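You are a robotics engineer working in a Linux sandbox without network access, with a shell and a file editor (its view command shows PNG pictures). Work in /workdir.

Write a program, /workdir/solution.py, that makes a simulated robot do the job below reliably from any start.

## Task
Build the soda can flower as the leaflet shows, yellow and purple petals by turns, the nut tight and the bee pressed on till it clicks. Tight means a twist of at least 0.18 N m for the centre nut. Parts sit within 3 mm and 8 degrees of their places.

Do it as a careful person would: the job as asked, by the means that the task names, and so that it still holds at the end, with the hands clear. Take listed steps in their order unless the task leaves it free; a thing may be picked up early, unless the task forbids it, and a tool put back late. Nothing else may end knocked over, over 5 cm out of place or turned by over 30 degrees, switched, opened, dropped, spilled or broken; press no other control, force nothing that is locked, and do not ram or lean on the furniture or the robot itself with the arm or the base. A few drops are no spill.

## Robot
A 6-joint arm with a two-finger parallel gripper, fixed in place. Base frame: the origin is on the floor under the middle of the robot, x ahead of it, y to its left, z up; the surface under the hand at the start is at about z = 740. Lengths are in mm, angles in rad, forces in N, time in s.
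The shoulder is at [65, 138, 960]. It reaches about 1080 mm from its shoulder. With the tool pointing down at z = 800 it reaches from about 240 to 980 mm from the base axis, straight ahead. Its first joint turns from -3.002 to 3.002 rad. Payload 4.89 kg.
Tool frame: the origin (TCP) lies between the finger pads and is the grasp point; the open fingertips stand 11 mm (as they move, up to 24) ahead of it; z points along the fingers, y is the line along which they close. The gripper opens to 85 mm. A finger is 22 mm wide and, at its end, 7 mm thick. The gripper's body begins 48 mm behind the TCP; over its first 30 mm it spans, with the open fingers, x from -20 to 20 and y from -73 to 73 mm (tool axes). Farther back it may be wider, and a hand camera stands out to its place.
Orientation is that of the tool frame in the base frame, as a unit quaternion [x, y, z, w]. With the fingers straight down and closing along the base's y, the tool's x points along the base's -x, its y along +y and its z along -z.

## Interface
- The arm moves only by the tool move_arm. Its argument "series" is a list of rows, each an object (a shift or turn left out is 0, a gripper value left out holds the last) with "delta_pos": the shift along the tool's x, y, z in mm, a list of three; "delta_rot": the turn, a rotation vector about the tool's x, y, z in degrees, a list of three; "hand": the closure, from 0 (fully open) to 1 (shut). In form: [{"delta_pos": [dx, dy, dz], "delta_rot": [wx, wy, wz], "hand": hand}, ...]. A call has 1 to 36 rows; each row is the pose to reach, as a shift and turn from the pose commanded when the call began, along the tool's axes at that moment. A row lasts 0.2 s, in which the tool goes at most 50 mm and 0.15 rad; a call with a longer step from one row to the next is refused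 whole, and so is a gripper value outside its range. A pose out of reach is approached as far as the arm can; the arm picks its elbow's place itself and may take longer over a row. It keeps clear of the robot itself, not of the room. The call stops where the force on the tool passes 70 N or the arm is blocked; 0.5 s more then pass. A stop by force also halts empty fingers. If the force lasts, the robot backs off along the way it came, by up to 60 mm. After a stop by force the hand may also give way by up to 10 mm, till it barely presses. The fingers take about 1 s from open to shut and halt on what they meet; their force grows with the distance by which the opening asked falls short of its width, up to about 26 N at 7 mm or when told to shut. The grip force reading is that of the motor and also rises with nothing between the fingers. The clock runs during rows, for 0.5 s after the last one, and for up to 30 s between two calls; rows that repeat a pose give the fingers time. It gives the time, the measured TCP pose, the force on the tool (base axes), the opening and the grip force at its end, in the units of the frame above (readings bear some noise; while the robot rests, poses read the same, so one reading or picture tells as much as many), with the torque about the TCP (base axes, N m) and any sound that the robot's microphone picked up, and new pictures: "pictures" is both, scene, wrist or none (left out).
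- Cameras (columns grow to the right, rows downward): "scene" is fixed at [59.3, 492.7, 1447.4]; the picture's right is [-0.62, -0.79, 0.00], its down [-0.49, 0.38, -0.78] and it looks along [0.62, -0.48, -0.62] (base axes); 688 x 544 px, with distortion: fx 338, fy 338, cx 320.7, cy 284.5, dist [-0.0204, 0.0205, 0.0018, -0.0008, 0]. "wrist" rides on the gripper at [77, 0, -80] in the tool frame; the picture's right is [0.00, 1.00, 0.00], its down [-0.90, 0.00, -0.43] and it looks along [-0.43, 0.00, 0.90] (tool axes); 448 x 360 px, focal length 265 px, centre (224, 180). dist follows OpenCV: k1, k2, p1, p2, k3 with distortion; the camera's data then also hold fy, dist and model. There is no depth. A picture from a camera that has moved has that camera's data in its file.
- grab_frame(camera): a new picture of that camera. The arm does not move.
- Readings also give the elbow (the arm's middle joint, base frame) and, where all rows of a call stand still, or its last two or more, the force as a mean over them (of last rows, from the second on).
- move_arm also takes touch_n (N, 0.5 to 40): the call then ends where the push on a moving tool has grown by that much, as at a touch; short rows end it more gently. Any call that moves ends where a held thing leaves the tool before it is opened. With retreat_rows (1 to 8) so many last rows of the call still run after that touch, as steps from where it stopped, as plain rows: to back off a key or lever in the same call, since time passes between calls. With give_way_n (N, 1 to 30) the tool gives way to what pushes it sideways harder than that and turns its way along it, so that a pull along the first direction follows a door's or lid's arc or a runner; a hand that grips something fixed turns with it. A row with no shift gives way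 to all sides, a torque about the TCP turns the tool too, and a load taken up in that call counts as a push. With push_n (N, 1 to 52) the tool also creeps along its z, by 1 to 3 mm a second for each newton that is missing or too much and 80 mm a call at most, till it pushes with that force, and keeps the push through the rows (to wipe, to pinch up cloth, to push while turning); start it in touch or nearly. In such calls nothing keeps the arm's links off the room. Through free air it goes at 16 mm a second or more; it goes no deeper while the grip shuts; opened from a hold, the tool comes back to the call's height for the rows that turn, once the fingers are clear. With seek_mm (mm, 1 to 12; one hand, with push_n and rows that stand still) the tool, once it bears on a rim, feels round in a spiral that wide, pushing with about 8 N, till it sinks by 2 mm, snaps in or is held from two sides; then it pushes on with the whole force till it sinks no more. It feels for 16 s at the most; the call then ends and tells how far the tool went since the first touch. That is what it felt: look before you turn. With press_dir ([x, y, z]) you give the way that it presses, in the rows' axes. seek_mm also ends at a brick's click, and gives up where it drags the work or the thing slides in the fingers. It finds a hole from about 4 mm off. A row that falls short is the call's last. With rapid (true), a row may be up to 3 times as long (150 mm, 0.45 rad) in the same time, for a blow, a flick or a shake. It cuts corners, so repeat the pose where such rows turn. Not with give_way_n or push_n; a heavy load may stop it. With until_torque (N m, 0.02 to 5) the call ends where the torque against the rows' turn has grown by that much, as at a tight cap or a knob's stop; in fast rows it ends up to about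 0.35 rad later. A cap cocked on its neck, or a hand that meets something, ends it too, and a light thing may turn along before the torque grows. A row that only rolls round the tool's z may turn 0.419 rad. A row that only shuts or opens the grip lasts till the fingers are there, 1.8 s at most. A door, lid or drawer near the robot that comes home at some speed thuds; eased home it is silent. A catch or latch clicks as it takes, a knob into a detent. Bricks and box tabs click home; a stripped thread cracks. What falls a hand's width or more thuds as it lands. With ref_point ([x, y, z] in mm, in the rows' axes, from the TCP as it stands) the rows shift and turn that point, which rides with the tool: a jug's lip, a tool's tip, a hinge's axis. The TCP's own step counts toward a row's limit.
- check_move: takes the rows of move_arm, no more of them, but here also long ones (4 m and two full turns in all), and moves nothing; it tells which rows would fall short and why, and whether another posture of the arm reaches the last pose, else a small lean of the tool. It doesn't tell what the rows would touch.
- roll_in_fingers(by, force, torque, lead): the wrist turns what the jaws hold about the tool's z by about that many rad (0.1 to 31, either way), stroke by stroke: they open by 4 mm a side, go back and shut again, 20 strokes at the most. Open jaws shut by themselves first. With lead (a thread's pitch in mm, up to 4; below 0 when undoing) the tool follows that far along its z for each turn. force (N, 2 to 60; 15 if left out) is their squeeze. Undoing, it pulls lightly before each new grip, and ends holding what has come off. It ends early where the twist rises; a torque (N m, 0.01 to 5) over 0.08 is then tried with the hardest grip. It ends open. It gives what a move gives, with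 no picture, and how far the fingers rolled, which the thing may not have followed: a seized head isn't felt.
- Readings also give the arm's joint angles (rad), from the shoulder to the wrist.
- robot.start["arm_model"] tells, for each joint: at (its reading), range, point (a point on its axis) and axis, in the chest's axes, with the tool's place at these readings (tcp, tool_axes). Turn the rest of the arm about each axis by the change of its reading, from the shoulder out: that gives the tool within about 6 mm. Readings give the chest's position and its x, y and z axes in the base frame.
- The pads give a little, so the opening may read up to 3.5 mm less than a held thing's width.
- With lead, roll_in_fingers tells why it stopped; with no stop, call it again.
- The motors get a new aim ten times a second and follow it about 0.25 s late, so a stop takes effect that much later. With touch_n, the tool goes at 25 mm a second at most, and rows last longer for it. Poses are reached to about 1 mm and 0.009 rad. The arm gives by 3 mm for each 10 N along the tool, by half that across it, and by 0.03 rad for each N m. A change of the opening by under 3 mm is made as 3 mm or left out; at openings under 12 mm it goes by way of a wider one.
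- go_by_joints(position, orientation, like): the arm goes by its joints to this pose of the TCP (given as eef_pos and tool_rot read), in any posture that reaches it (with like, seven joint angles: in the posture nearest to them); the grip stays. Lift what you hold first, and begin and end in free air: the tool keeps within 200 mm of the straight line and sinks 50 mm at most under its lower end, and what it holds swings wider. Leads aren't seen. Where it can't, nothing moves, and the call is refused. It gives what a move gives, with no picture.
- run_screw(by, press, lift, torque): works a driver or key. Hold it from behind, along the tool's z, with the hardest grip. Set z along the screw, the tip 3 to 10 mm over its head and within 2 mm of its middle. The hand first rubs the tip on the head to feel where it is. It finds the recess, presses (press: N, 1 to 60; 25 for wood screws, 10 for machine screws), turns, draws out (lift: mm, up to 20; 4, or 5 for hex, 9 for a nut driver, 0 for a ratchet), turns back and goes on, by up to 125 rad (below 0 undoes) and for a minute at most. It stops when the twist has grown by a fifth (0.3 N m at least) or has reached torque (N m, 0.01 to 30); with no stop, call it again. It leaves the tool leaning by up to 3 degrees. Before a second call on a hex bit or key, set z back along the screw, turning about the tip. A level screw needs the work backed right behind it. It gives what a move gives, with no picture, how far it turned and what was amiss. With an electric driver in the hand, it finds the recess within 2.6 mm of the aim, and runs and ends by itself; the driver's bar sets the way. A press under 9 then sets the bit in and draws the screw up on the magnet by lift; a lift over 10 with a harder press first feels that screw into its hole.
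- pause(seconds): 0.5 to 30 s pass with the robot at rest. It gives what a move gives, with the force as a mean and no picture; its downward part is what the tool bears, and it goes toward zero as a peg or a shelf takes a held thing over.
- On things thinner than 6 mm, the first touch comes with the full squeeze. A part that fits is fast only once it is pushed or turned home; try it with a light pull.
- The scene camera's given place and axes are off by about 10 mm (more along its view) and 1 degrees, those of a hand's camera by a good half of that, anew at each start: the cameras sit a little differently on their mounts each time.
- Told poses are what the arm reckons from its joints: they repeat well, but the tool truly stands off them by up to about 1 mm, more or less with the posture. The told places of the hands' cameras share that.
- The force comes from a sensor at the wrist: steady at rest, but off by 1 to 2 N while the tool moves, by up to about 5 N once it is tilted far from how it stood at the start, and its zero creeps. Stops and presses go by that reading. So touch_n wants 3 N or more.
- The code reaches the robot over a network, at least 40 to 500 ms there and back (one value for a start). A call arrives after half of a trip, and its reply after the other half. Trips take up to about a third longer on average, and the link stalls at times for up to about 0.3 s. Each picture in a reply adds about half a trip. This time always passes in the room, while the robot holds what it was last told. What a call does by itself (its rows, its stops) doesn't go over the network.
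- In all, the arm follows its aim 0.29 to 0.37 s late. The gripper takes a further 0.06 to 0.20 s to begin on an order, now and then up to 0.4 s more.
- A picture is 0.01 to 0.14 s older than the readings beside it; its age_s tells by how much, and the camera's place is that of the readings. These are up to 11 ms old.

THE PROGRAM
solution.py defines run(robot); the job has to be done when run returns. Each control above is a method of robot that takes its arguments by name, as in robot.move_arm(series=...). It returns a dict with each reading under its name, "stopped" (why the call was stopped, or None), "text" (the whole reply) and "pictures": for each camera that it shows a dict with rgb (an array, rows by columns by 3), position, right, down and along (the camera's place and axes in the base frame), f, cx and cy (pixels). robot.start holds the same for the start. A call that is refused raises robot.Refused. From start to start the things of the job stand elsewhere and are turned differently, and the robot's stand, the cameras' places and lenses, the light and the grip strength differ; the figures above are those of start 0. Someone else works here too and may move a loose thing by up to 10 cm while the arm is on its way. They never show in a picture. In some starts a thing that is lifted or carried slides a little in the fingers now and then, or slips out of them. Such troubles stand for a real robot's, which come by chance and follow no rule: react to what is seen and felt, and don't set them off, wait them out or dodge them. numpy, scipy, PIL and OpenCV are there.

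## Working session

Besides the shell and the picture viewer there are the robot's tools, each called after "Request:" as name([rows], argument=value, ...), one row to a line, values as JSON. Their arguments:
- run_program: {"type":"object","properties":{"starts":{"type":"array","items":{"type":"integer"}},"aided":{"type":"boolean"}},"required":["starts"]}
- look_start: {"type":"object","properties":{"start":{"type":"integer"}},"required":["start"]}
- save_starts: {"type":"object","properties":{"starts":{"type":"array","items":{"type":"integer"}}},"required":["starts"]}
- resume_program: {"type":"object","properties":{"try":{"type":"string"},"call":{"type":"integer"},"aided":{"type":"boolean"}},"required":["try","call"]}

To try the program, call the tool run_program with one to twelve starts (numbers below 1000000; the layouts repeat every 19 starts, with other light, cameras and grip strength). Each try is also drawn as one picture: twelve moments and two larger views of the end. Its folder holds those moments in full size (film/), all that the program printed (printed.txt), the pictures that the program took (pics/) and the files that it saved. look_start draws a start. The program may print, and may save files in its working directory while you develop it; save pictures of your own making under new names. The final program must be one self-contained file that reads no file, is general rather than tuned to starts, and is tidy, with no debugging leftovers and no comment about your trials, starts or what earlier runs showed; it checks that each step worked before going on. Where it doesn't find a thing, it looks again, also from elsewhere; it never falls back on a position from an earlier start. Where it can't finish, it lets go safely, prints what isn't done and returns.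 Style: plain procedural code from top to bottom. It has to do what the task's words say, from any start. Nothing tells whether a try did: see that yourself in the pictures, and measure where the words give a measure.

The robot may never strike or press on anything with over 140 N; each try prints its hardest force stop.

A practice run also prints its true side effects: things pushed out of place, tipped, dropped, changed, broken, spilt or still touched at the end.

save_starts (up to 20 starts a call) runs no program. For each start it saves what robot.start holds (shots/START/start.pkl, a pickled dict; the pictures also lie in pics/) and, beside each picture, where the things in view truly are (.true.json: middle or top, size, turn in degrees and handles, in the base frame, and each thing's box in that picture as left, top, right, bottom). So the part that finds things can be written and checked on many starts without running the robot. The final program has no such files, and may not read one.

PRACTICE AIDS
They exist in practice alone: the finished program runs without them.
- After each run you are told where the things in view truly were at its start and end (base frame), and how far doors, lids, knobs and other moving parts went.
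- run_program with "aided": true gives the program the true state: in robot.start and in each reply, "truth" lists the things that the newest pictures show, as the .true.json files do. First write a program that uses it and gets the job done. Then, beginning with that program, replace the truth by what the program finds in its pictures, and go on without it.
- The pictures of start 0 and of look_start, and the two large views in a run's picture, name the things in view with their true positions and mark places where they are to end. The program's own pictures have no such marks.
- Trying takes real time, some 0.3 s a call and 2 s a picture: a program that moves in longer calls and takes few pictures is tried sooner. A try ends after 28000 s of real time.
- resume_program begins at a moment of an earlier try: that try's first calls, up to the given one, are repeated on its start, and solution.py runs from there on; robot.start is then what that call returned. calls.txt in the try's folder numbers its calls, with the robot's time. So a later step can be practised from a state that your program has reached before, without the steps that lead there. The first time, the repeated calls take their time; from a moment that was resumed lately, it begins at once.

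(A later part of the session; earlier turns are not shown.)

Request:
run_program(starts=[76,77,78,79,80,81,82,83,84,85,86,87])

```text
start 76: the program ran to its end; ended at 1899 s after 899 calls; force stops 0; side effects: none; picture: runs/068_start76/film.png
truly, at the start (base frame, mm): stem stand middle [643.0, -9.0, 837.0], turned 180.0 degrees; bamboo spacer middle [499.0, -87.0, 748.0], turned 174.0 degrees; collar with leaves middle [671.0, -194.0, 747.0], turned 175.0 degrees; bamboo spacer middle [620.0, -294.0, 748.0], turned -22.0 degrees; collar with leaves middle [786.0, -263.0, 747.0], turned -2.0 degrees; bamboo spacer middle [648.0, -128.0, 748.0], turned -71.0 degrees; five-pointed calyx middle [725.0, -428.0, 748.0], turned -70.0 degrees; slotted hub middle [498.0, -240.0, 753.0], turned -83.0 degrees; can bottom dome middle [487.0, -353.0, 748.0], turned 68.0 degrees; yellow petal middle [484.0, 286.0, 761.0], turned 16.0 degrees; yellow petal middle [495.0, 246.0, 761.0], turned 16.0 degrees; yellow petal middle [507.0, 206.0, 761.0], turned 16.0 degrees; yellow petal middle [518.0, 165.0, 761.0], turned 16.0 degrees; yellow petal middle [529.0, 125.0, 761.0], turned 16.0 degrees; purple petal middle [862.0, 261.0, 743.0], turned -27.0 degrees; purple petal middle [679.0, 247.0, 761.0], turned 0.0 degrees
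truly, at the end (base frame, mm): stem stand middle [643.0, -9.0, 837.0], turned 180.0 degrees; bamboo spacer middle [642.0, -9.0, 828.0], turned -178.0 degrees; collar with leaves middle [643.0, -9.0, 814.0], turned -160.0 degrees; collar with leaves middle [643.0, -9.0, 842.0], turned 8.0 degrees; slotted hub middle [643.0, -9.0, 892.0], turned -69.0 degrees; can bottom dome middle [487.0, -353.0, 748.0], turned 68.0 degrees; yellow petal middle [398.0, -447.0, 743.0], turned -35.0 degrees; yellow petal middle [616.0, 62.0, 894.0], turned 110.0 degrees; yellow petal middle [706.0, -51.0, 895.0], turned -34.0 degrees; yellow petal middle [567.0, -12.0, 894.0], turned -178.0 degrees; yellow petal middle [762.0, 28.0, 754.0], turned -100.0 degrees; purple petal middle [862.0, 261.0, 743.0], turned -27.0 degrees; purple petal middle [719.0, -5.0, 894.0], turned 3.0 degrees; purple petal middle [579.0, 33.0, 894.0], turned 147.0 degrees; purple petal middle [661.0, 65.0, 895.0], turned 79.0 degrees; purple petal middle [396.0, -617.0, 743.0], turned -55.0 degrees
Setback: the yellow petal did not go into its slot
Setback: no yellow is in sight
Setback: the petal on its side slipped out of the fingers
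Setback: the fingers met something at the petal on its side
Setback: the fingers met something at the petal on its side
Setback: the fingers met something at the petal on its side
Setback: the fingers met something at the petal on its side
Stopped because the fingers met something at the petal on its side
Not done: yellow, yellow, purple, purple, dome, nut, bee
calls 899 time 1898.8

start 77: the program ran to its end; ended at 2419 s after 809 calls; force stops 0; side effects: none; picture: runs/068_start77/film.png
truly, at the start (base frame, mm): stem stand middle [757.0, 24.0, 837.0], turned -44.0 degrees; bamboo spacer middle [787.0, -355.0, 748.0], turned -134.0 degrees; collar with leaves middle [830.0, -212.0, 747.0], turned -102.0 degrees; bamboo spacer middle [627.0, -75.0, 748.0], turned -7.0 degrees; collar with leaves middle [843.0, -377.0, 747.0], turned 82.0 degrees; bamboo spacer middle [520.0, -80.0, 748.0], turned 44.0 degrees; five-pointed calyx middle [992.0, -243.0, 748.0], turned 144.0 degrees; slotted hub middle [682.0, -197.0, 753.0], turned 86.0 degrees; can bottom dome middle [695.0, -339.0, 748.0], turned -79.0 degrees; yellow petal middle [640.0, 404.0, 754.0], turned -154.0 degrees; yellow petal middle [512.0, 327.0, 743.0], turned -158.0 degrees; yellow petal middle [654.0, 305.0, 761.0], turned 0.0 degrees; yellow petal middle [654.0, 263.0, 761.0], turned 0.0 degrees; yellow petal middle [542.0, 172.0, 743.0], turned 158.0 degrees; purple petal middle [812.0, 340.0, 761.0], turned -4.0 degrees; purple petal middle [809.0, 298.0, 761.0], turned -4.0 degrees
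truly, at the end (base frame, mm): stem stand middle [757.0, 24.0, 837.0], turned -45.0 degrees; collar with leaves middle [756.0, 24.0, 814.0], turned 9.0 degrees; bamboo spacer middle [757.0, 24.0, 800.0], turned -8.0 degrees; collar with leaves middle [757.0, 24.0, 842.0], turned -171.0 degrees; bamboo spacer middle [756.0, 24.0, 828.0], turned 65.0 degrees; slotted hub middle [756.0, 24.0, 892.0], turned 117.0 degrees; can bottom dome middle [695.0, -339.0, 748.0], turned -79.0 degrees; yellow petal middle [779.0, 228.0, 778.0], turned 89.0 degrees; yellow petal middle [681.0, 12.0, 894.0], turned -171.0 degrees; yellow petal middle [566.0, -322.0, 743.0], turned -45.0 degrees; yellow petal middle [848.0, 21.0, 754.0], turned -139.0 degrees; yellow petal middle [722.0, 92.0, 894.0], turned 117.0 degrees; purple petal middle [812.0, 340.0, 761.0], turned -4.0 degrees; purple petal middle [809.0, 298.0, 761.0], turned -4.0 degrees; purple petal middle [806.0, 256.0, 761.0], turned -3.0 degrees; purple petal middle [804.0, 214.0, 759.0], turned -4.0 degrees
Setback: no yellow is in sight
Setback: a part is not where it was left
Setback: a part is not where it was left
Setback: a part is not where it was left
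Setback: a part is not where it was left
Stopped because a part is not where it was left
Not done: yellow, yellow, yellow, purple, purple, purple, purple, dome, nut, bee
calls 809 time 2418.8

start 78: the program ran to its end; ended at 2138 s after 883 calls; force stops 1, the hardest at 89 N; side effects: none; picture: runs/068_start78/film.png
truly, at the start (base frame, mm): stem stand middle [771.0, -178.0, 837.0], turned -82.0 degrees; bamboo spacer middle [863.0, -433.0, 748.0], turned 68.0 degrees; collar with leaves middle [888.0, -79.0, 747.0], turned -99.0 degrees; bamboo spacer middle [838.0, -315.0, 748.0], turned -13.0 degrees; collar with leaves middle [912.0, -382.0, 747.0], turned -82.0 degrees; bamboo spacer middle [773.0, -316.0, 748.0], turned 135.0 degrees; five-pointed calyx middle [857.0, -570.0, 748.0], turned 60.0 degrees; slotted hub middle [746.0, -416.0, 753.0], turned -103.0 degrees; can bottom dome middle [549.0, -221.0, 748.0], turned 59.0 degrees; yellow petal middle [568.0, 217.0, 743.0], turned -178.0 degrees; yellow petal middle [704.0, 147.0, 761.0], turned 0.0 degrees; yellow petal middle [485.0, 71.0, 743.0], turned -166.0 degrees; yellow petal middle [704.0, 63.0, 761.0], turned 0.0 degrees; yellow petal middle [553.0, -103.0, 743.0], turned 179.0 degrees; purple petal middle [812.0, 219.0, 757.0], turned -25.0 degrees; purple petal middle [852.0, 168.0, 761.0], turned -1.0 degrees
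truly, at the end (base frame, mm): stem stand middle [767.0, -174.0, 837.0], turned -88.0 degrees; collar with leaves middle [766.0, -174.0, 815.0], turned -13.0 degrees; collar with leaves middle [766.0, -174.0, 843.0], turned -14.0 degrees; slotted hub middle [767.0, -174.0, 893.0], turned -91.0 degrees; can bottom dome middle [767.0, -174.0, 901.0], turned 65.0 degrees; yellow petal middle [796.0, -106.0, 754.0], turned -178.0 degrees; yellow petal middle [810.0, -235.0, 896.0], turned -54.0 degrees; yellow petal middle [720.0, -234.0, 895.0], turned -128.0 degrees; yellow petal middle [840.0, -151.0, 894.0], turned 17.0 degrees; yellow petal middle [483.0, -530.0, 743.0], turned -35.0 degrees; purple petal middle [694.0, -196.0, 894.0], turned -163.0 degrees; purple petal middle [723.0, -112.0, 894.0], turned 125.0 degrees; purple petal middle [839.0, -198.0, 894.0], turned -19.0 degrees; purple petal middle [813.0, -113.0, 894.0], turned 53.0 degrees; centre nut middle [767.0, -174.0, 915.0], turned -25.0 degrees; flower leaflet middle [1047.0, -154.0, 873.0], turned -90.0 degrees
Setback: no yellow is in sight
Setback: the arm found no way through
Setback: the hub is not to be found
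Setback: the hub is not to be found
Setback: the hub is not to be found
Setback: the hub is not to be found
Stopped because the hub is not to be found
Not done: yellow, yellow, purple, bee
calls 883 time 2138.4

start 79: the program ran to its end; ended at 3224 s after 1165 calls; force stops 0; side effects: none; picture: runs/068_start79/film.png
truly, at the start (base frame, mm): stem stand middle [695.0, -50.0, 837.0], turned -74.0 degrees; bamboo spacer middle [508.0, -329.0, 748.0], turned -118.0 degrees; collar with leaves middle [651.0, -455.0, 747.0], turned 82.0 degrees; bamboo spacer middle [506.0, -58.0, 748.0], turned 46.0 degrees; collar with leaves middle [908.0, -336.0, 747.0], turned 131.0 degrees; bamboo spacer middle [406.0, -132.0, 748.0], turned -35.0 degrees; five-pointed calyx middle [747.0, -381.0, 748.0], turned -133.0 degrees; slotted hub middle [618.0, -232.0, 753.0], turned -58.0 degrees; can bottom dome middle [521.0, -413.0, 748.0], turned 66.0 degrees; yellow petal middle [475.0, 253.0, 743.0], turned -159.0 degrees; yellow petal middle [604.0, 247.0, 761.0], turned 0.0 degrees; yellow petal middle [604.0, 205.0, 761.0], turned 0.0 degrees; yellow petal middle [429.0, 196.0, 743.0], turned 179.0 degrees; yellow petal middle [504.0, 68.0, 743.0], turned 4.0 degrees; purple petal middle [767.0, 285.0, 761.0], turned -1.0 degrees; purple petal middle [766.0, 243.0, 761.0], turned -1.0 degrees
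truly, at the end (base frame, mm): stem stand middle [695.0, -50.0, 837.0], turned -74.0 degrees; collar with leaves middle [695.0, -49.0, 842.0], turned -179.0 degrees; collar with leaves middle [694.0, -50.0, 814.0], turned -178.0 degrees; bamboo spacer middle [694.0, -50.0, 828.0], turned -7.0 degrees; slotted hub middle [695.0, -50.0, 892.0], turned -22.0 degrees; can bottom dome middle [521.0, -413.0, 748.0], turned 66.0 degrees; yellow petal middle [424.0, -559.0, 743.0], turned 132.0 degrees; yellow petal middle [622.0, -68.0, 895.0], turned -166.0 degrees; yellow petal middle [690.0, -126.0, 894.0], turned -94.0 degrees; yellow petal middle [402.0, -11.0, 754.0], turned 61.0 degrees; yellow petal middle [744.0, 9.0, 894.0], turned 50.0 degrees; purple petal middle [767.0, 284.0, 761.0], turned -1.0 degrees; purple petal middle [791.0, -17.0, 754.0], turned 175.0 degrees; purple petal middle [624.0, -22.0, 894.0], turned 158.0 degrees; purple petal middle [784.0, -23.0, 755.0], turned 165.0 degrees; purple petal middle [396.0, -407.0, 743.0], turned -66.0 degrees
Setback: no yellow is in sight
Setback: the fingers missed the petal on edge
Setback: the petal on edge cannot be reached where it lies
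Setback: the petal on edge cannot be reached where it lies
Setback: the petal on edge cannot be reached where it lies
Stopped because the petal on its side does not come to lie well
Not done: yellow, yellow, purple, purple, purple, purple, dome, nut, bee
calls 1165 time 3223.7

start 80: the program ran to its end; ended at 1300 s after 615 calls; force stops 0; side effects: none; picture: runs/068_start80/film.png
truly, at the start (base frame, mm): stem stand middle [693.0, -144.0, 837.0], turned 83.0 degrees; bamboo spacer middle [532.0, -134.0, 748.0], turned -162.0 degrees; collar with leaves middle [301.0, -270.0, 747.0], turned 49.0 degrees; bamboo spacer middle [524.0, -38.0, 748.0], turned 160.0 degrees; collar with leaves middle [642.0, -392.0, 747.0], turned 92.0 degrees; bamboo spacer middle [485.0, -20.0, 748.0], turned 130.0 degrees; five-pointed calyx middle [779.0, -450.0, 748.0], turned -16.0 degrees; slotted hub middle [536.0, -324.0, 753.0], turned 83.0 degrees; can bottom dome middle [538.0, -476.0, 748.0], turned -124.0 degrees; yellow petal middle [572.0, 230.0, 761.0], turned -2.0 degrees; yellow petal middle [571.0, 188.0, 761.0], turned -2.0 degrees; yellow petal middle [569.0, 146.0, 761.0], turned -2.0 degrees; yellow petal middle [463.0, 79.0, 743.0], turned -109.0 degrees; yellow petal middle [567.0, 62.0, 761.0], turned -2.0 degrees; purple petal middle [761.0, 247.0, 743.0], turned 4.0 degrees; purple petal middle [679.0, 197.0, 761.0], turned 0.0 degrees
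truly, at the end (base frame, mm): stem stand middle [693.0, -144.0, 837.0], turned 83.0 degrees; bamboo spacer middle [693.0, -144.0, 800.0], turned -140.0 degrees; collar with leaves middle [692.0, -144.0, 843.0], turned 173.0 degrees; bamboo spacer middle [693.0, -144.0, 828.0], turned 159.0 degrees; collar with leaves middle [693.0, -145.0, 815.0], turned 173.0 degrees; slotted hub middle [693.0, -145.0, 893.0], turned 101.0 degrees; can bottom dome middle [692.0, -145.0, 902.0], turned -89.0 degrees; yellow petal middle [679.0, -70.0, 896.0], turned 101.0 degrees; yellow petal middle [748.0, -196.0, 896.0], turned -43.0 degrees; yellow petal middle [618.0, -135.0, 896.0], turned 173.0 degrees; yellow petal middle [660.0, -213.0, 896.0], turned -115.0 degrees; yellow petal middle [759.0, -108.0, 896.0], turned 29.0 degrees; purple petal middle [707.0, -219.0, 896.0], turned -79.0 degrees; purple petal middle [637.0, -92.0, 894.0], turned 137.0 degrees; purple petal middle [627.0, -181.0, 896.0], turned -151.0 degrees; purple petal middle [768.0, -154.0, 896.0], turned -7.0 degrees
The flower is built.
calls 615 time 1300.1

start 81: the program ran to its end; ended at 1602 s after 690 calls; force stops 0; side effects: none; picture: runs/068_start81/film.png
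truly, at the start (base frame, mm): stem stand middle [746.0, -55.0, 837.0], turned 93.0 degrees; bamboo spacer middle [538.0, -312.0, 748.0], turned 129.0 degrees; collar with leaves middle [432.0, -147.0, 747.0], turned 39.0 degrees; bamboo spacer middle [726.0, -387.0, 748.0], turned -31.0 degrees; collar with leaves middle [784.0, -335.0, 747.0], turned -172.0 degrees; bamboo spacer middle [946.0, -362.0, 748.0], turned 66.0 degrees; five-pointed calyx middle [680.0, -479.0, 748.0], turned 170.0 degrees; slotted hub middle [732.0, -215.0, 753.0], turned -35.0 degrees; can bottom dome middle [569.0, -375.0, 748.0], turned 107.0 degrees; yellow petal middle [483.0, 320.0, 743.0], turned 180.0 degrees; yellow petal middle [388.0, 175.0, 743.0], turned -125.0 degrees; yellow petal middle [604.0, 205.0, 761.0], turned 0.0 degrees; yellow petal middle [604.0, 163.0, 761.0], turned 0.0 degrees; yellow petal middle [538.0, 9.0, 743.0], turned -34.0 degrees; purple petal middle [640.0, 346.0, 736.0], turned 65.0 degrees; purple petal middle [780.0, 276.0, 761.0], turned 0.0 degrees
truly, at the end (base frame, mm): stem stand middle [746.0, -55.0, 837.0], turned 93.0 degrees; collar with leaves middle [746.0, -55.0, 843.0], turned 3.0 degrees; collar with leaves middle [746.0, -55.0, 815.0], turned -170.0 degrees; slotted hub middle [746.0, -55.0, 893.0], turned -36.0 degrees; can bottom dome middle [746.0, -54.0, 902.0], turned 135.0 degrees; yellow petal middle [769.0, 18.0, 894.0], turned 72.0 degrees; yellow petal middle [685.0, -99.0, 896.0], turned -144.0 degrees; yellow petal middle [821.0, -55.0, 896.0], turned 0.0 degrees; yellow petal middle [685.0, -10.0, 896.0], turned 144.0 degrees; yellow petal middle [769.0, -126.0, 896.0], turned -72.0 degrees; purple petal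 middle [806.0, -10.0, 896.0], turned 36.0 degrees; purple petal middle [670.0, -55.0, 896.0], turned -180.0 degrees; purple petal middle [722.0, -126.0, 896.0], turned -108.0 degrees; purple petal middle [807.0, -99.0, 896.0], turned -36.0 degrees; purple petal middle [722.0, 17.0, 896.0], turned 108.0 degrees; centre nut middle [746.0, -55.0, 915.0], turned -10.0 degrees
Setback: the leaves is not where it was
Setback: the purple petal did not go into its slot
The flower is built.
calls 690 time 1602.1

start 82: the program ran to its end; ended at 1522 s after 729 calls; force stops 0; side effects: none; picture: runs/068_start82/film.png
truly, at the start (base frame, mm): stem stand middle [648.0, -180.0, 837.0], turned 92.0 degrees; bamboo spacer middle [561.0, -431.0, 748.0], turned -9.0 degrees; collar with leaves middle [722.0, -337.0, 747.0], turned -89.0 degrees; bamboo spacer middle [427.0, -166.0, 748.0], turned -77.0 degrees; collar with leaves middle [856.0, -370.0, 747.0], turned -79.0 degrees; bamboo spacer middle [528.0, -159.0, 748.0], turned -115.0 degrees; five-pointed calyx middle [635.0, -533.0, 748.0], turned -90.0 degrees; slotted hub middle [553.0, -340.0, 753.0], turned -11.0 degrees; can bottom dome middle [436.0, -252.0, 748.0], turned -75.0 degrees; yellow petal middle [558.0, 257.0, 761.0], turned 1.0 degrees; yellow petal middle [559.0, 215.0, 761.0], turned 1.0 degrees; yellow petal middle [560.0, 173.0, 761.0], turned 1.0 degrees; yellow petal middle [575.0, -1.0, 743.0], turned 98.0 degrees; yellow petal middle [561.0, 89.0, 761.0], turned 1.0 degrees; purple petal middle [722.0, 270.0, 743.0], turned 173.0 degrees; purple petal middle [679.0, 197.0, 761.0], turned 0.0 degrees
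truly, at the end (base frame, mm): stem stand middle [648.0, -179.0, 837.0], turned 90.0 degrees; collar with leaves middle [647.0, -179.0, 815.0], turned -14.0 degrees; bamboo spacer middle [647.0, -179.0, 828.0], turned -73.0 degrees; collar with leaves middle [647.0, -180.0, 843.0], turned 169.0 degrees; bamboo spacer middle [647.0, -179.0, 800.0], turned -131.0 degrees; slotted hub middle [648.0, -180.0, 893.0], turned 20.0 degrees; can bottom dome middle [647.0, -180.0, 901.0], turned -52.0 degrees; yellow petal middle [601.0, -120.0, 894.0], turned 128.0 degrees; yellow petal middle [715.0, -204.0, 911.0], turned -19.0 degrees; yellow petal middle [576.0, -205.0, 894.0], turned -160.0 degrees; yellow petal middle [691.0, -117.0, 894.0], turned 56.0 degrees; yellow petal middle [650.0, -256.0, 894.0], turned -88.0 degrees; purple petal middle [575.0, -158.0, 894.0], turned 164.0 degrees; purple petal middle [694.0, -240.0, 894.0], turned -52.0 degrees; purple petal middle [605.0, -243.0, 894.0], turned -124.0 degrees; purple petal middle [719.0, -154.0, 894.0], turned 20.0 degrees
Setback: no purple is in sight
The flower is built.
calls 729 time 1522.2

start 83: the program ran to its end; ended at 1387 s after 671 calls; force stops 0; side effects: none; picture: runs/068_start83/film.png
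truly, at the start (base frame, mm): stem stand middle [663.0, -136.0, 837.0], turned -109.0 degrees; bamboo spacer middle [379.0, -249.0, 748.0], turned -44.0 degrees; collar with leaves middle [762.0, -383.0, 747.0], turned -90.0 degrees; bamboo spacer middle [852.0, -521.0, 748.0], turned 45.0 degrees; collar with leaves middle [852.0, -413.0, 747.0], turned -48.0 degrees; bamboo spacer middle [669.0, -612.0, 748.0], turned -122.0 degrees; five-pointed calyx middle [688.0, -536.0, 748.0], turned -73.0 degrees; slotted hub middle [628.0, -386.0, 753.0], turned -95.0 degrees; can bottom dome middle [592.0, -283.0, 748.0], turned 84.0 degrees; yellow petal middle [623.0, 211.0, 761.0], turned -5.0 degrees; yellow petal middle [619.0, 169.0, 761.0], turned -5.0 degrees; yellow petal middle [480.0, 155.0, 743.0], turned 151.0 degrees; yellow petal middle [611.0, 85.0, 761.0], turned -5.0 degrees; yellow petal middle [607.0, 43.0, 761.0], turned -5.0 degrees; purple petal middle [740.0, 212.0, 758.0], turned 146.0 degrees; purple petal middle [760.0, 158.0, 761.0], turned -3.0 degrees
truly, at the end (base frame, mm): stem stand middle [663.0, -136.0, 837.0], turned -109.0 degrees; bamboo spacer middle [662.0, -136.0, 800.0], turned -21.0 degrees; collar with leaves middle [662.0, -135.0, 815.0], turned -2.0 degrees; collar with leaves middle [663.0, -135.0, 843.0], turned -1.0 degrees; bamboo spacer middle [662.0, -136.0, 828.0], turned -92.0 degrees; slotted hub middle [663.0, -135.0, 893.0], turned -79.0 degrees; can bottom dome middle [662.0, -135.0, 901.0], turned 74.0 degrees; yellow petal middle [649.0, -61.0, 896.0], turned 101.0 degrees; yellow petal middle [630.0, -203.0, 896.0], turned -115.0 degrees; yellow petal middle [717.0, -187.0, 896.0], turned -43.0 degrees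; yellow petal middle [588.0, -126.0, 896.0], turned 173.0 degrees; yellow petal middle [729.0, -99.0, 896.0], turned 29.0 degrees; purple petal middle [695.0, -66.0, 894.0], turned 65.0 degrees; purple petal middle [597.0, -172.0, 896.0], turned -151.0 degrees; purple petal middle [676.0, -210.0, 896.0], turned -79.0 degrees; purple petal middle [608.0, -84.0, 896.0], turned 137.0 degrees
The flower is built.
calls 671 time 1387.3

start 84: the program ran to its end; ended at 1404 s after 597 calls; force stops 0; side effects: none; picture: runs/068_start84/film.png
truly, at the start (base frame, mm): stem stand middle [657.0, -151.0, 837.0], turned 91.0 degrees; bamboo spacer middle [450.0, -165.0, 748.0], turned 148.0 degrees; collar with leaves middle [792.0, -527.0, 747.0], turned -162.0 degrees; bamboo spacer middle [500.0, -326.0, 748.0], turned -83.0 degrees; collar with leaves middle [839.0, -412.0, 747.0], turned 0.0 degrees; bamboo spacer middle [377.0, -300.0, 748.0], turned 44.0 degrees; five-pointed calyx middle [563.0, -501.0, 748.0], turned -82.0 degrees; slotted hub middle [597.0, -332.0, 753.0], turned -101.0 degrees; can bottom dome middle [408.0, -79.0, 748.0], turned 156.0 degrees; yellow petal middle [376.0, 196.0, 743.0], turned 142.0 degrees; yellow petal middle [554.0, 197.0, 761.0], turned 0.0 degrees; yellow petal middle [457.0, 203.0, 743.0], turned 91.0 degrees; yellow petal middle [554.0, 113.0, 761.0], turned 0.0 degrees; yellow petal middle [447.0, 35.0, 743.0], turned -62.0 degrees; purple petal middle [663.0, 230.0, 761.0], turned 0.0 degrees; purple petal middle [663.0, 188.0, 761.0], turned 0.0 degrees
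truly, at the end (base frame, mm): stem stand middle [656.0, -151.0, 837.0], turned 91.0 degrees; collar with leaves middle [657.0, -151.0, 843.0], turned 172.0 degrees; collar with leaves middle [656.0, -150.0, 815.0], turned 0.0 degrees; slotted hub middle [656.0, -150.0, 893.0], turned -88.0 degrees; can bottom dome middle [657.0, -151.0, 902.0], turned 171.0 degrees; yellow petal middle [727.0, -125.0, 896.0], turned 20.0 degrees; yellow petal middle [613.0, -213.0, 896.0], turned -124.0 degrees; yellow petal middle [654.0, -75.0, 896.0], turned 92.0 degrees; yellow petal middle [584.0, -129.0, 896.0], turned 164.0 degrees; yellow petal middle [702.0, -210.0, 896.0], turned -52.0 degrees; purple petal middle [699.0, -88.0, 896.0], turned 56.0 degrees; purple petal middle [585.0, -176.0, 896.0], turned -160.0 degrees; purple petal middle [658.0, -226.0, 896.0], turned -88.0 degrees; purple petal middle [610.0, -91.0, 896.0], turned 128.0 degrees; purple petal middle [728.0, -172.0, 896.0], turned -16.0 degrees; centre nut middle [656.0, -151.0, 915.0], turned 72.0 degrees
The flower is built.
calls 597 time 1404.0

start 85: the program ran to its end; ended at 1842 s after 717 calls; force stops 0; side effects: none; picture: runs/068_start85/film.png
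truly, at the start (base frame, mm): stem stand middle [591.0, -205.0, 837.0], turned -31.0 degrees; bamboo spacer middle [431.0, -93.0, 748.0], turned 140.0 degrees; collar with leaves middle [635.0, -538.0, 747.0], turned 92.0 degrees; bamboo spacer middle [683.0, -450.0, 748.0], turned 3.0 degrees; collar with leaves middle [867.0, -348.0, 747.0], turned -86.0 degrees; bamboo spacer middle [734.0, -286.0, 748.0], turned -168.0 degrees; five-pointed calyx middle [830.0, -490.0, 748.0], turned 101.0 degrees; slotted hub middle [594.0, -372.0, 753.0], turned -92.0 degrees; can bottom dome middle [545.0, -526.0, 748.0], turned 78.0 degrees; yellow petal middle [537.0, 210.0, 754.0], turned -94.0 degrees; yellow petal middle [367.0, 153.0, 743.0], turned 84.0 degrees; yellow petal middle [554.0, 105.0, 761.0], turned 0.0 degrees; yellow petal middle [417.0, 41.0, 743.0], turned -47.0 degrees; yellow petal middle [554.0, 21.0, 761.0], turned 0.0 degrees; purple petal middle [672.0, 202.0, 761.0], turned -3.0 degrees; purple petal middle [670.0, 160.0, 761.0], turned -3.0 degrees
truly, at the end (base frame, mm): stem stand middle [591.0, -205.0, 837.0], turned -32.0 degrees; collar with leaves middle [590.0, -205.0, 815.0], turned 162.0 degrees; collar with leaves middle [590.0, -205.0, 843.0], turned -18.0 degrees; bamboo spacer middle [590.0, -205.0, 800.0], turned -168.0 degrees; slotted hub middle [591.0, -204.0, 893.0], turned -89.0 degrees; can bottom dome middle [590.0, -205.0, 902.0], turned 95.0 degrees; yellow petal middle [589.0, -129.0, 896.0], turned 91.0 degrees; yellow petal middle [518.0, -183.0, 896.0], turned 163.0 degrees; yellow petal middle [637.0, -264.0, 896.0], turned -53.0 degrees; yellow petal middle [548.0, -267.0, 894.0], turned -125.0 degrees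; yellow petal middle [662.0, -179.0, 894.0], turned 19.0 degrees; purple petal middle [634.0, -142.0, 894.0], turned 55.0 degrees; purple petal middle [520.0, -230.0, 896.0], turned -160.0 degrees; purple petal middle [593.0, -280.0, 894.0], turned -89.0 degrees; purple petal middle [544.0, -145.0, 896.0], turned 127.0 degrees; purple petal middle [663.0, -226.0, 896.0], turned -17.0 degrees
Setback: the yellow petal did not go into its slot
Not done: a petal stands crooked in its slot.
calls 717 time 1842.1

start 86: the program ran to its end; ended at 3019 s after 1153 calls; force stops 0; side effects: none; picture: runs/068_start86/film.png
truly, at the start (base frame, mm): stem stand middle [855.0, -119.0, 837.0], turned 174.0 degrees; bamboo spacer middle [763.0, 23.0, 748.0], turned -35.0 degrees; collar with leaves middle [708.0, -49.0, 747.0], turned 93.0 degrees; bamboo spacer middle [708.0, -514.0, 748.0], turned -165.0 degrees; collar with leaves middle [903.0, -405.0, 747.0], turned -92.0 degrees; bamboo spacer middle [498.0, -480.0, 748.0], turned 149.0 degrees; five-pointed calyx middle [711.0, -201.0, 748.0], turned -19.0 degrees; slotted hub middle [701.0, -328.0, 753.0], turned -102.0 degrees; can bottom dome middle [776.0, -570.0, 748.0], turned 11.0 degrees; yellow petal middle [704.0, 228.0, 761.0], turned 2.0 degrees; yellow petal middle [706.0, 186.0, 761.0], turned 2.0 degrees; yellow petal middle [573.0, 174.0, 743.0], turned 56.0 degrees; yellow petal middle [708.0, 102.0, 761.0], turned 2.0 degrees; yellow petal middle [587.0, -10.0, 743.0], turned 126.0 degrees; purple petal middle [876.0, 233.0, 761.0], turned -20.0 degrees; purple petal middle [861.0, 194.0, 761.0], turned -20.0 degrees
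truly, at the end (base frame, mm): stem stand middle [855.0, -119.0, 837.0], turned 174.0 degrees; bamboo spacer middle [854.0, -119.0, 800.0], turned -40.0 degrees; collar with leaves middle [854.0, -118.0, 814.0], turned -180.0 degrees; bamboo spacer middle [855.0, -119.0, 828.0], turned -132.0 degrees; collar with leaves middle [855.0, -119.0, 842.0], turned 2.0 degrees; slotted hub middle [855.0, -118.0, 892.0], turned -70.0 degrees; can bottom dome middle [776.0, -570.0, 748.0], turned 11.0 degrees; yellow petal middle [493.0, -349.0, 754.0], turned -35.0 degrees; yellow petal middle [497.0, 62.0, 754.0], turned 66.0 degrees; yellow petal middle [484.0, -234.0, 743.0], turned -14.0 degrees; yellow petal middle [914.0, -70.0, 894.0], turned 40.0 degrees; yellow petal middle [828.0, -47.0, 894.0], turned 110.0 degrees; purple petal middle [796.0, -165.0, 895.0], turned -142.0 degrees; purple petal middle [926.0, -40.0, 754.0], turned 71.0 degrees; purple petal middle [792.0, -76.0, 894.0], turned 147.0 degrees; purple petal middle [881.0, -189.0, 895.0], turned -70.0 degrees
Setback: the yellow slipped out of the fingers
Setback: a part is not where it was left
Setback: a part is not where it was left
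Setback: a part is not where it was left
Setback: no yellow is in sight
Setback: a part is not where it was left
Stopped because the petal on its side does not come to lie well
Not done: yellow, yellow, yellow, purple, purple, dome, nut, bee
calls 1153 time 3018.8

start 87: the program ran to its end; ended at 1560 s after 726 calls; force stops 0; side effects: none; picture: runs/068_start87/film.png
truly, at the start (base frame, mm): stem stand middle [476.0, -98.0, 837.0], turned -86.0 degrees; bamboo spacer middle [523.0, -305.0, 748.0], turned 121.0 degrees; collar with leaves middle [751.0, -436.0, 747.0], turned 118.0 degrees; bamboo spacer middle [504.0, -420.0, 748.0], turned 87.0 degrees; collar with leaves middle [669.0, -110.0, 747.0], turned 94.0 degrees; bamboo spacer middle [603.0, -252.0, 748.0], turned -10.0 degrees; five-pointed calyx middle [707.0, -564.0, 748.0], turned -95.0 degrees; slotted hub middle [374.0, -452.0, 753.0], turned -83.0 degrees; can bottom dome middle [718.0, -254.0, 748.0], turned 142.0 degrees; yellow petal middle [529.0, 250.0, 743.0], turned -170.0 degrees; yellow petal middle [580.0, 140.0, 761.0], turned -15.0 degrees; yellow petal middle [569.0, 100.0, 761.0], turned -15.0 degrees; yellow petal middle [371.0, 145.0, 743.0], turned 51.0 degrees; yellow petal middle [546.0, 19.0, 761.0], turned -15.0 degrees; purple petal middle [690.0, 266.0, 754.0], turned 180.0 degrees; purple petal middle [706.0, 203.0, 761.0], turned 6.0 degrees
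truly, at the end (base frame, mm): stem stand middle [475.0, -98.0, 837.0], turned -88.0 degrees; bamboo spacer middle [475.0, -99.0, 828.0], turned 121.0 degrees; collar with leaves middle [475.0, -98.0, 843.0], turned 166.0 degrees; collar with leaves middle [475.0, -98.0, 815.0], turned 165.0 degrees; bamboo spacer middle [475.0, -98.0, 800.0], turned 6.0 degrees; slotted hub middle [476.0, -98.0, 893.0], turned -52.0 degrees; can bottom dome middle [476.0, -98.0, 902.0], turned 137.0 degrees; yellow petal middle [405.0, -124.0, 896.0], turned -160.0 degrees; yellow petal middle [478.0, -174.0, 896.0], turned -88.0 degrees; yellow petal middle [430.0, -39.0, 896.0], turned 128.0 degrees; yellow petal middle [518.0, -36.0, 896.0], turned 56.0 degrees; yellow petal middle [548.0, -119.0, 896.0], turned -16.0 degrees; purple petal middle [473.0, -23.0, 896.0], turned 92.0 degrees; purple petal middle [434.0, -161.0, 896.0], turned -124.0 degrees; purple petal middle [522.0, -158.0, 896.0], turned -52.0 degrees; purple petal middle [403.0, -78.0, 896.0], turned 164.0 degrees
Setback: the leaves is not where it was
The flower is built.
calls 726 time 1560.2
```

```bash
cd /workdir && wc -l src/*.py && ls runs | tail -30
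```

```text
    15 src/10_head.py
   210 src/20_motion.py
   231 src/30_vision.py
   280 src/40_parts.py
   131 src/50_survey.py
   335 src/60_plan.py
   686 src/70_actions.py
   113 src/80_run.py
    22 src/exp_survey.py
    14 src/exp_util.py
    87 src/x_dev.py
    46 src/x_exp1.py
    29 src/x_exp10.py
    21 src/x_exp11.py
    22 src/x_exp12.py
    23 src/x_exp2.py
    26 src/x_exp3.py
    13 src/x_exp4.py
    29 src/x_exp5.py
    14 src/x_exp6.py
    27 src/x_exp7.py
    37 src/x_exp8.py
    34 src/x_exp9.py
    26 src/x_res.py
    37 src/x_res2.py
    50 src/x_res3.py
    37 src/x_res4.py
    31 src/x_res5.py
    13 src/x_res6.py
  2639 total
061_start8
062_start57
062_start58
062_start59
062_start60
062_start62
062_start64
062_start66
062_start67
062_start68
062_start71
062_start74
062_start75
063_start8
064_start9
065_start59
066_start74
067_start64
068_start76
068_start77
068_start78
068_start79
068_start80
068_start81
068_start82
068_start83
068_start84
068_start85
068_start86
068_start87
```

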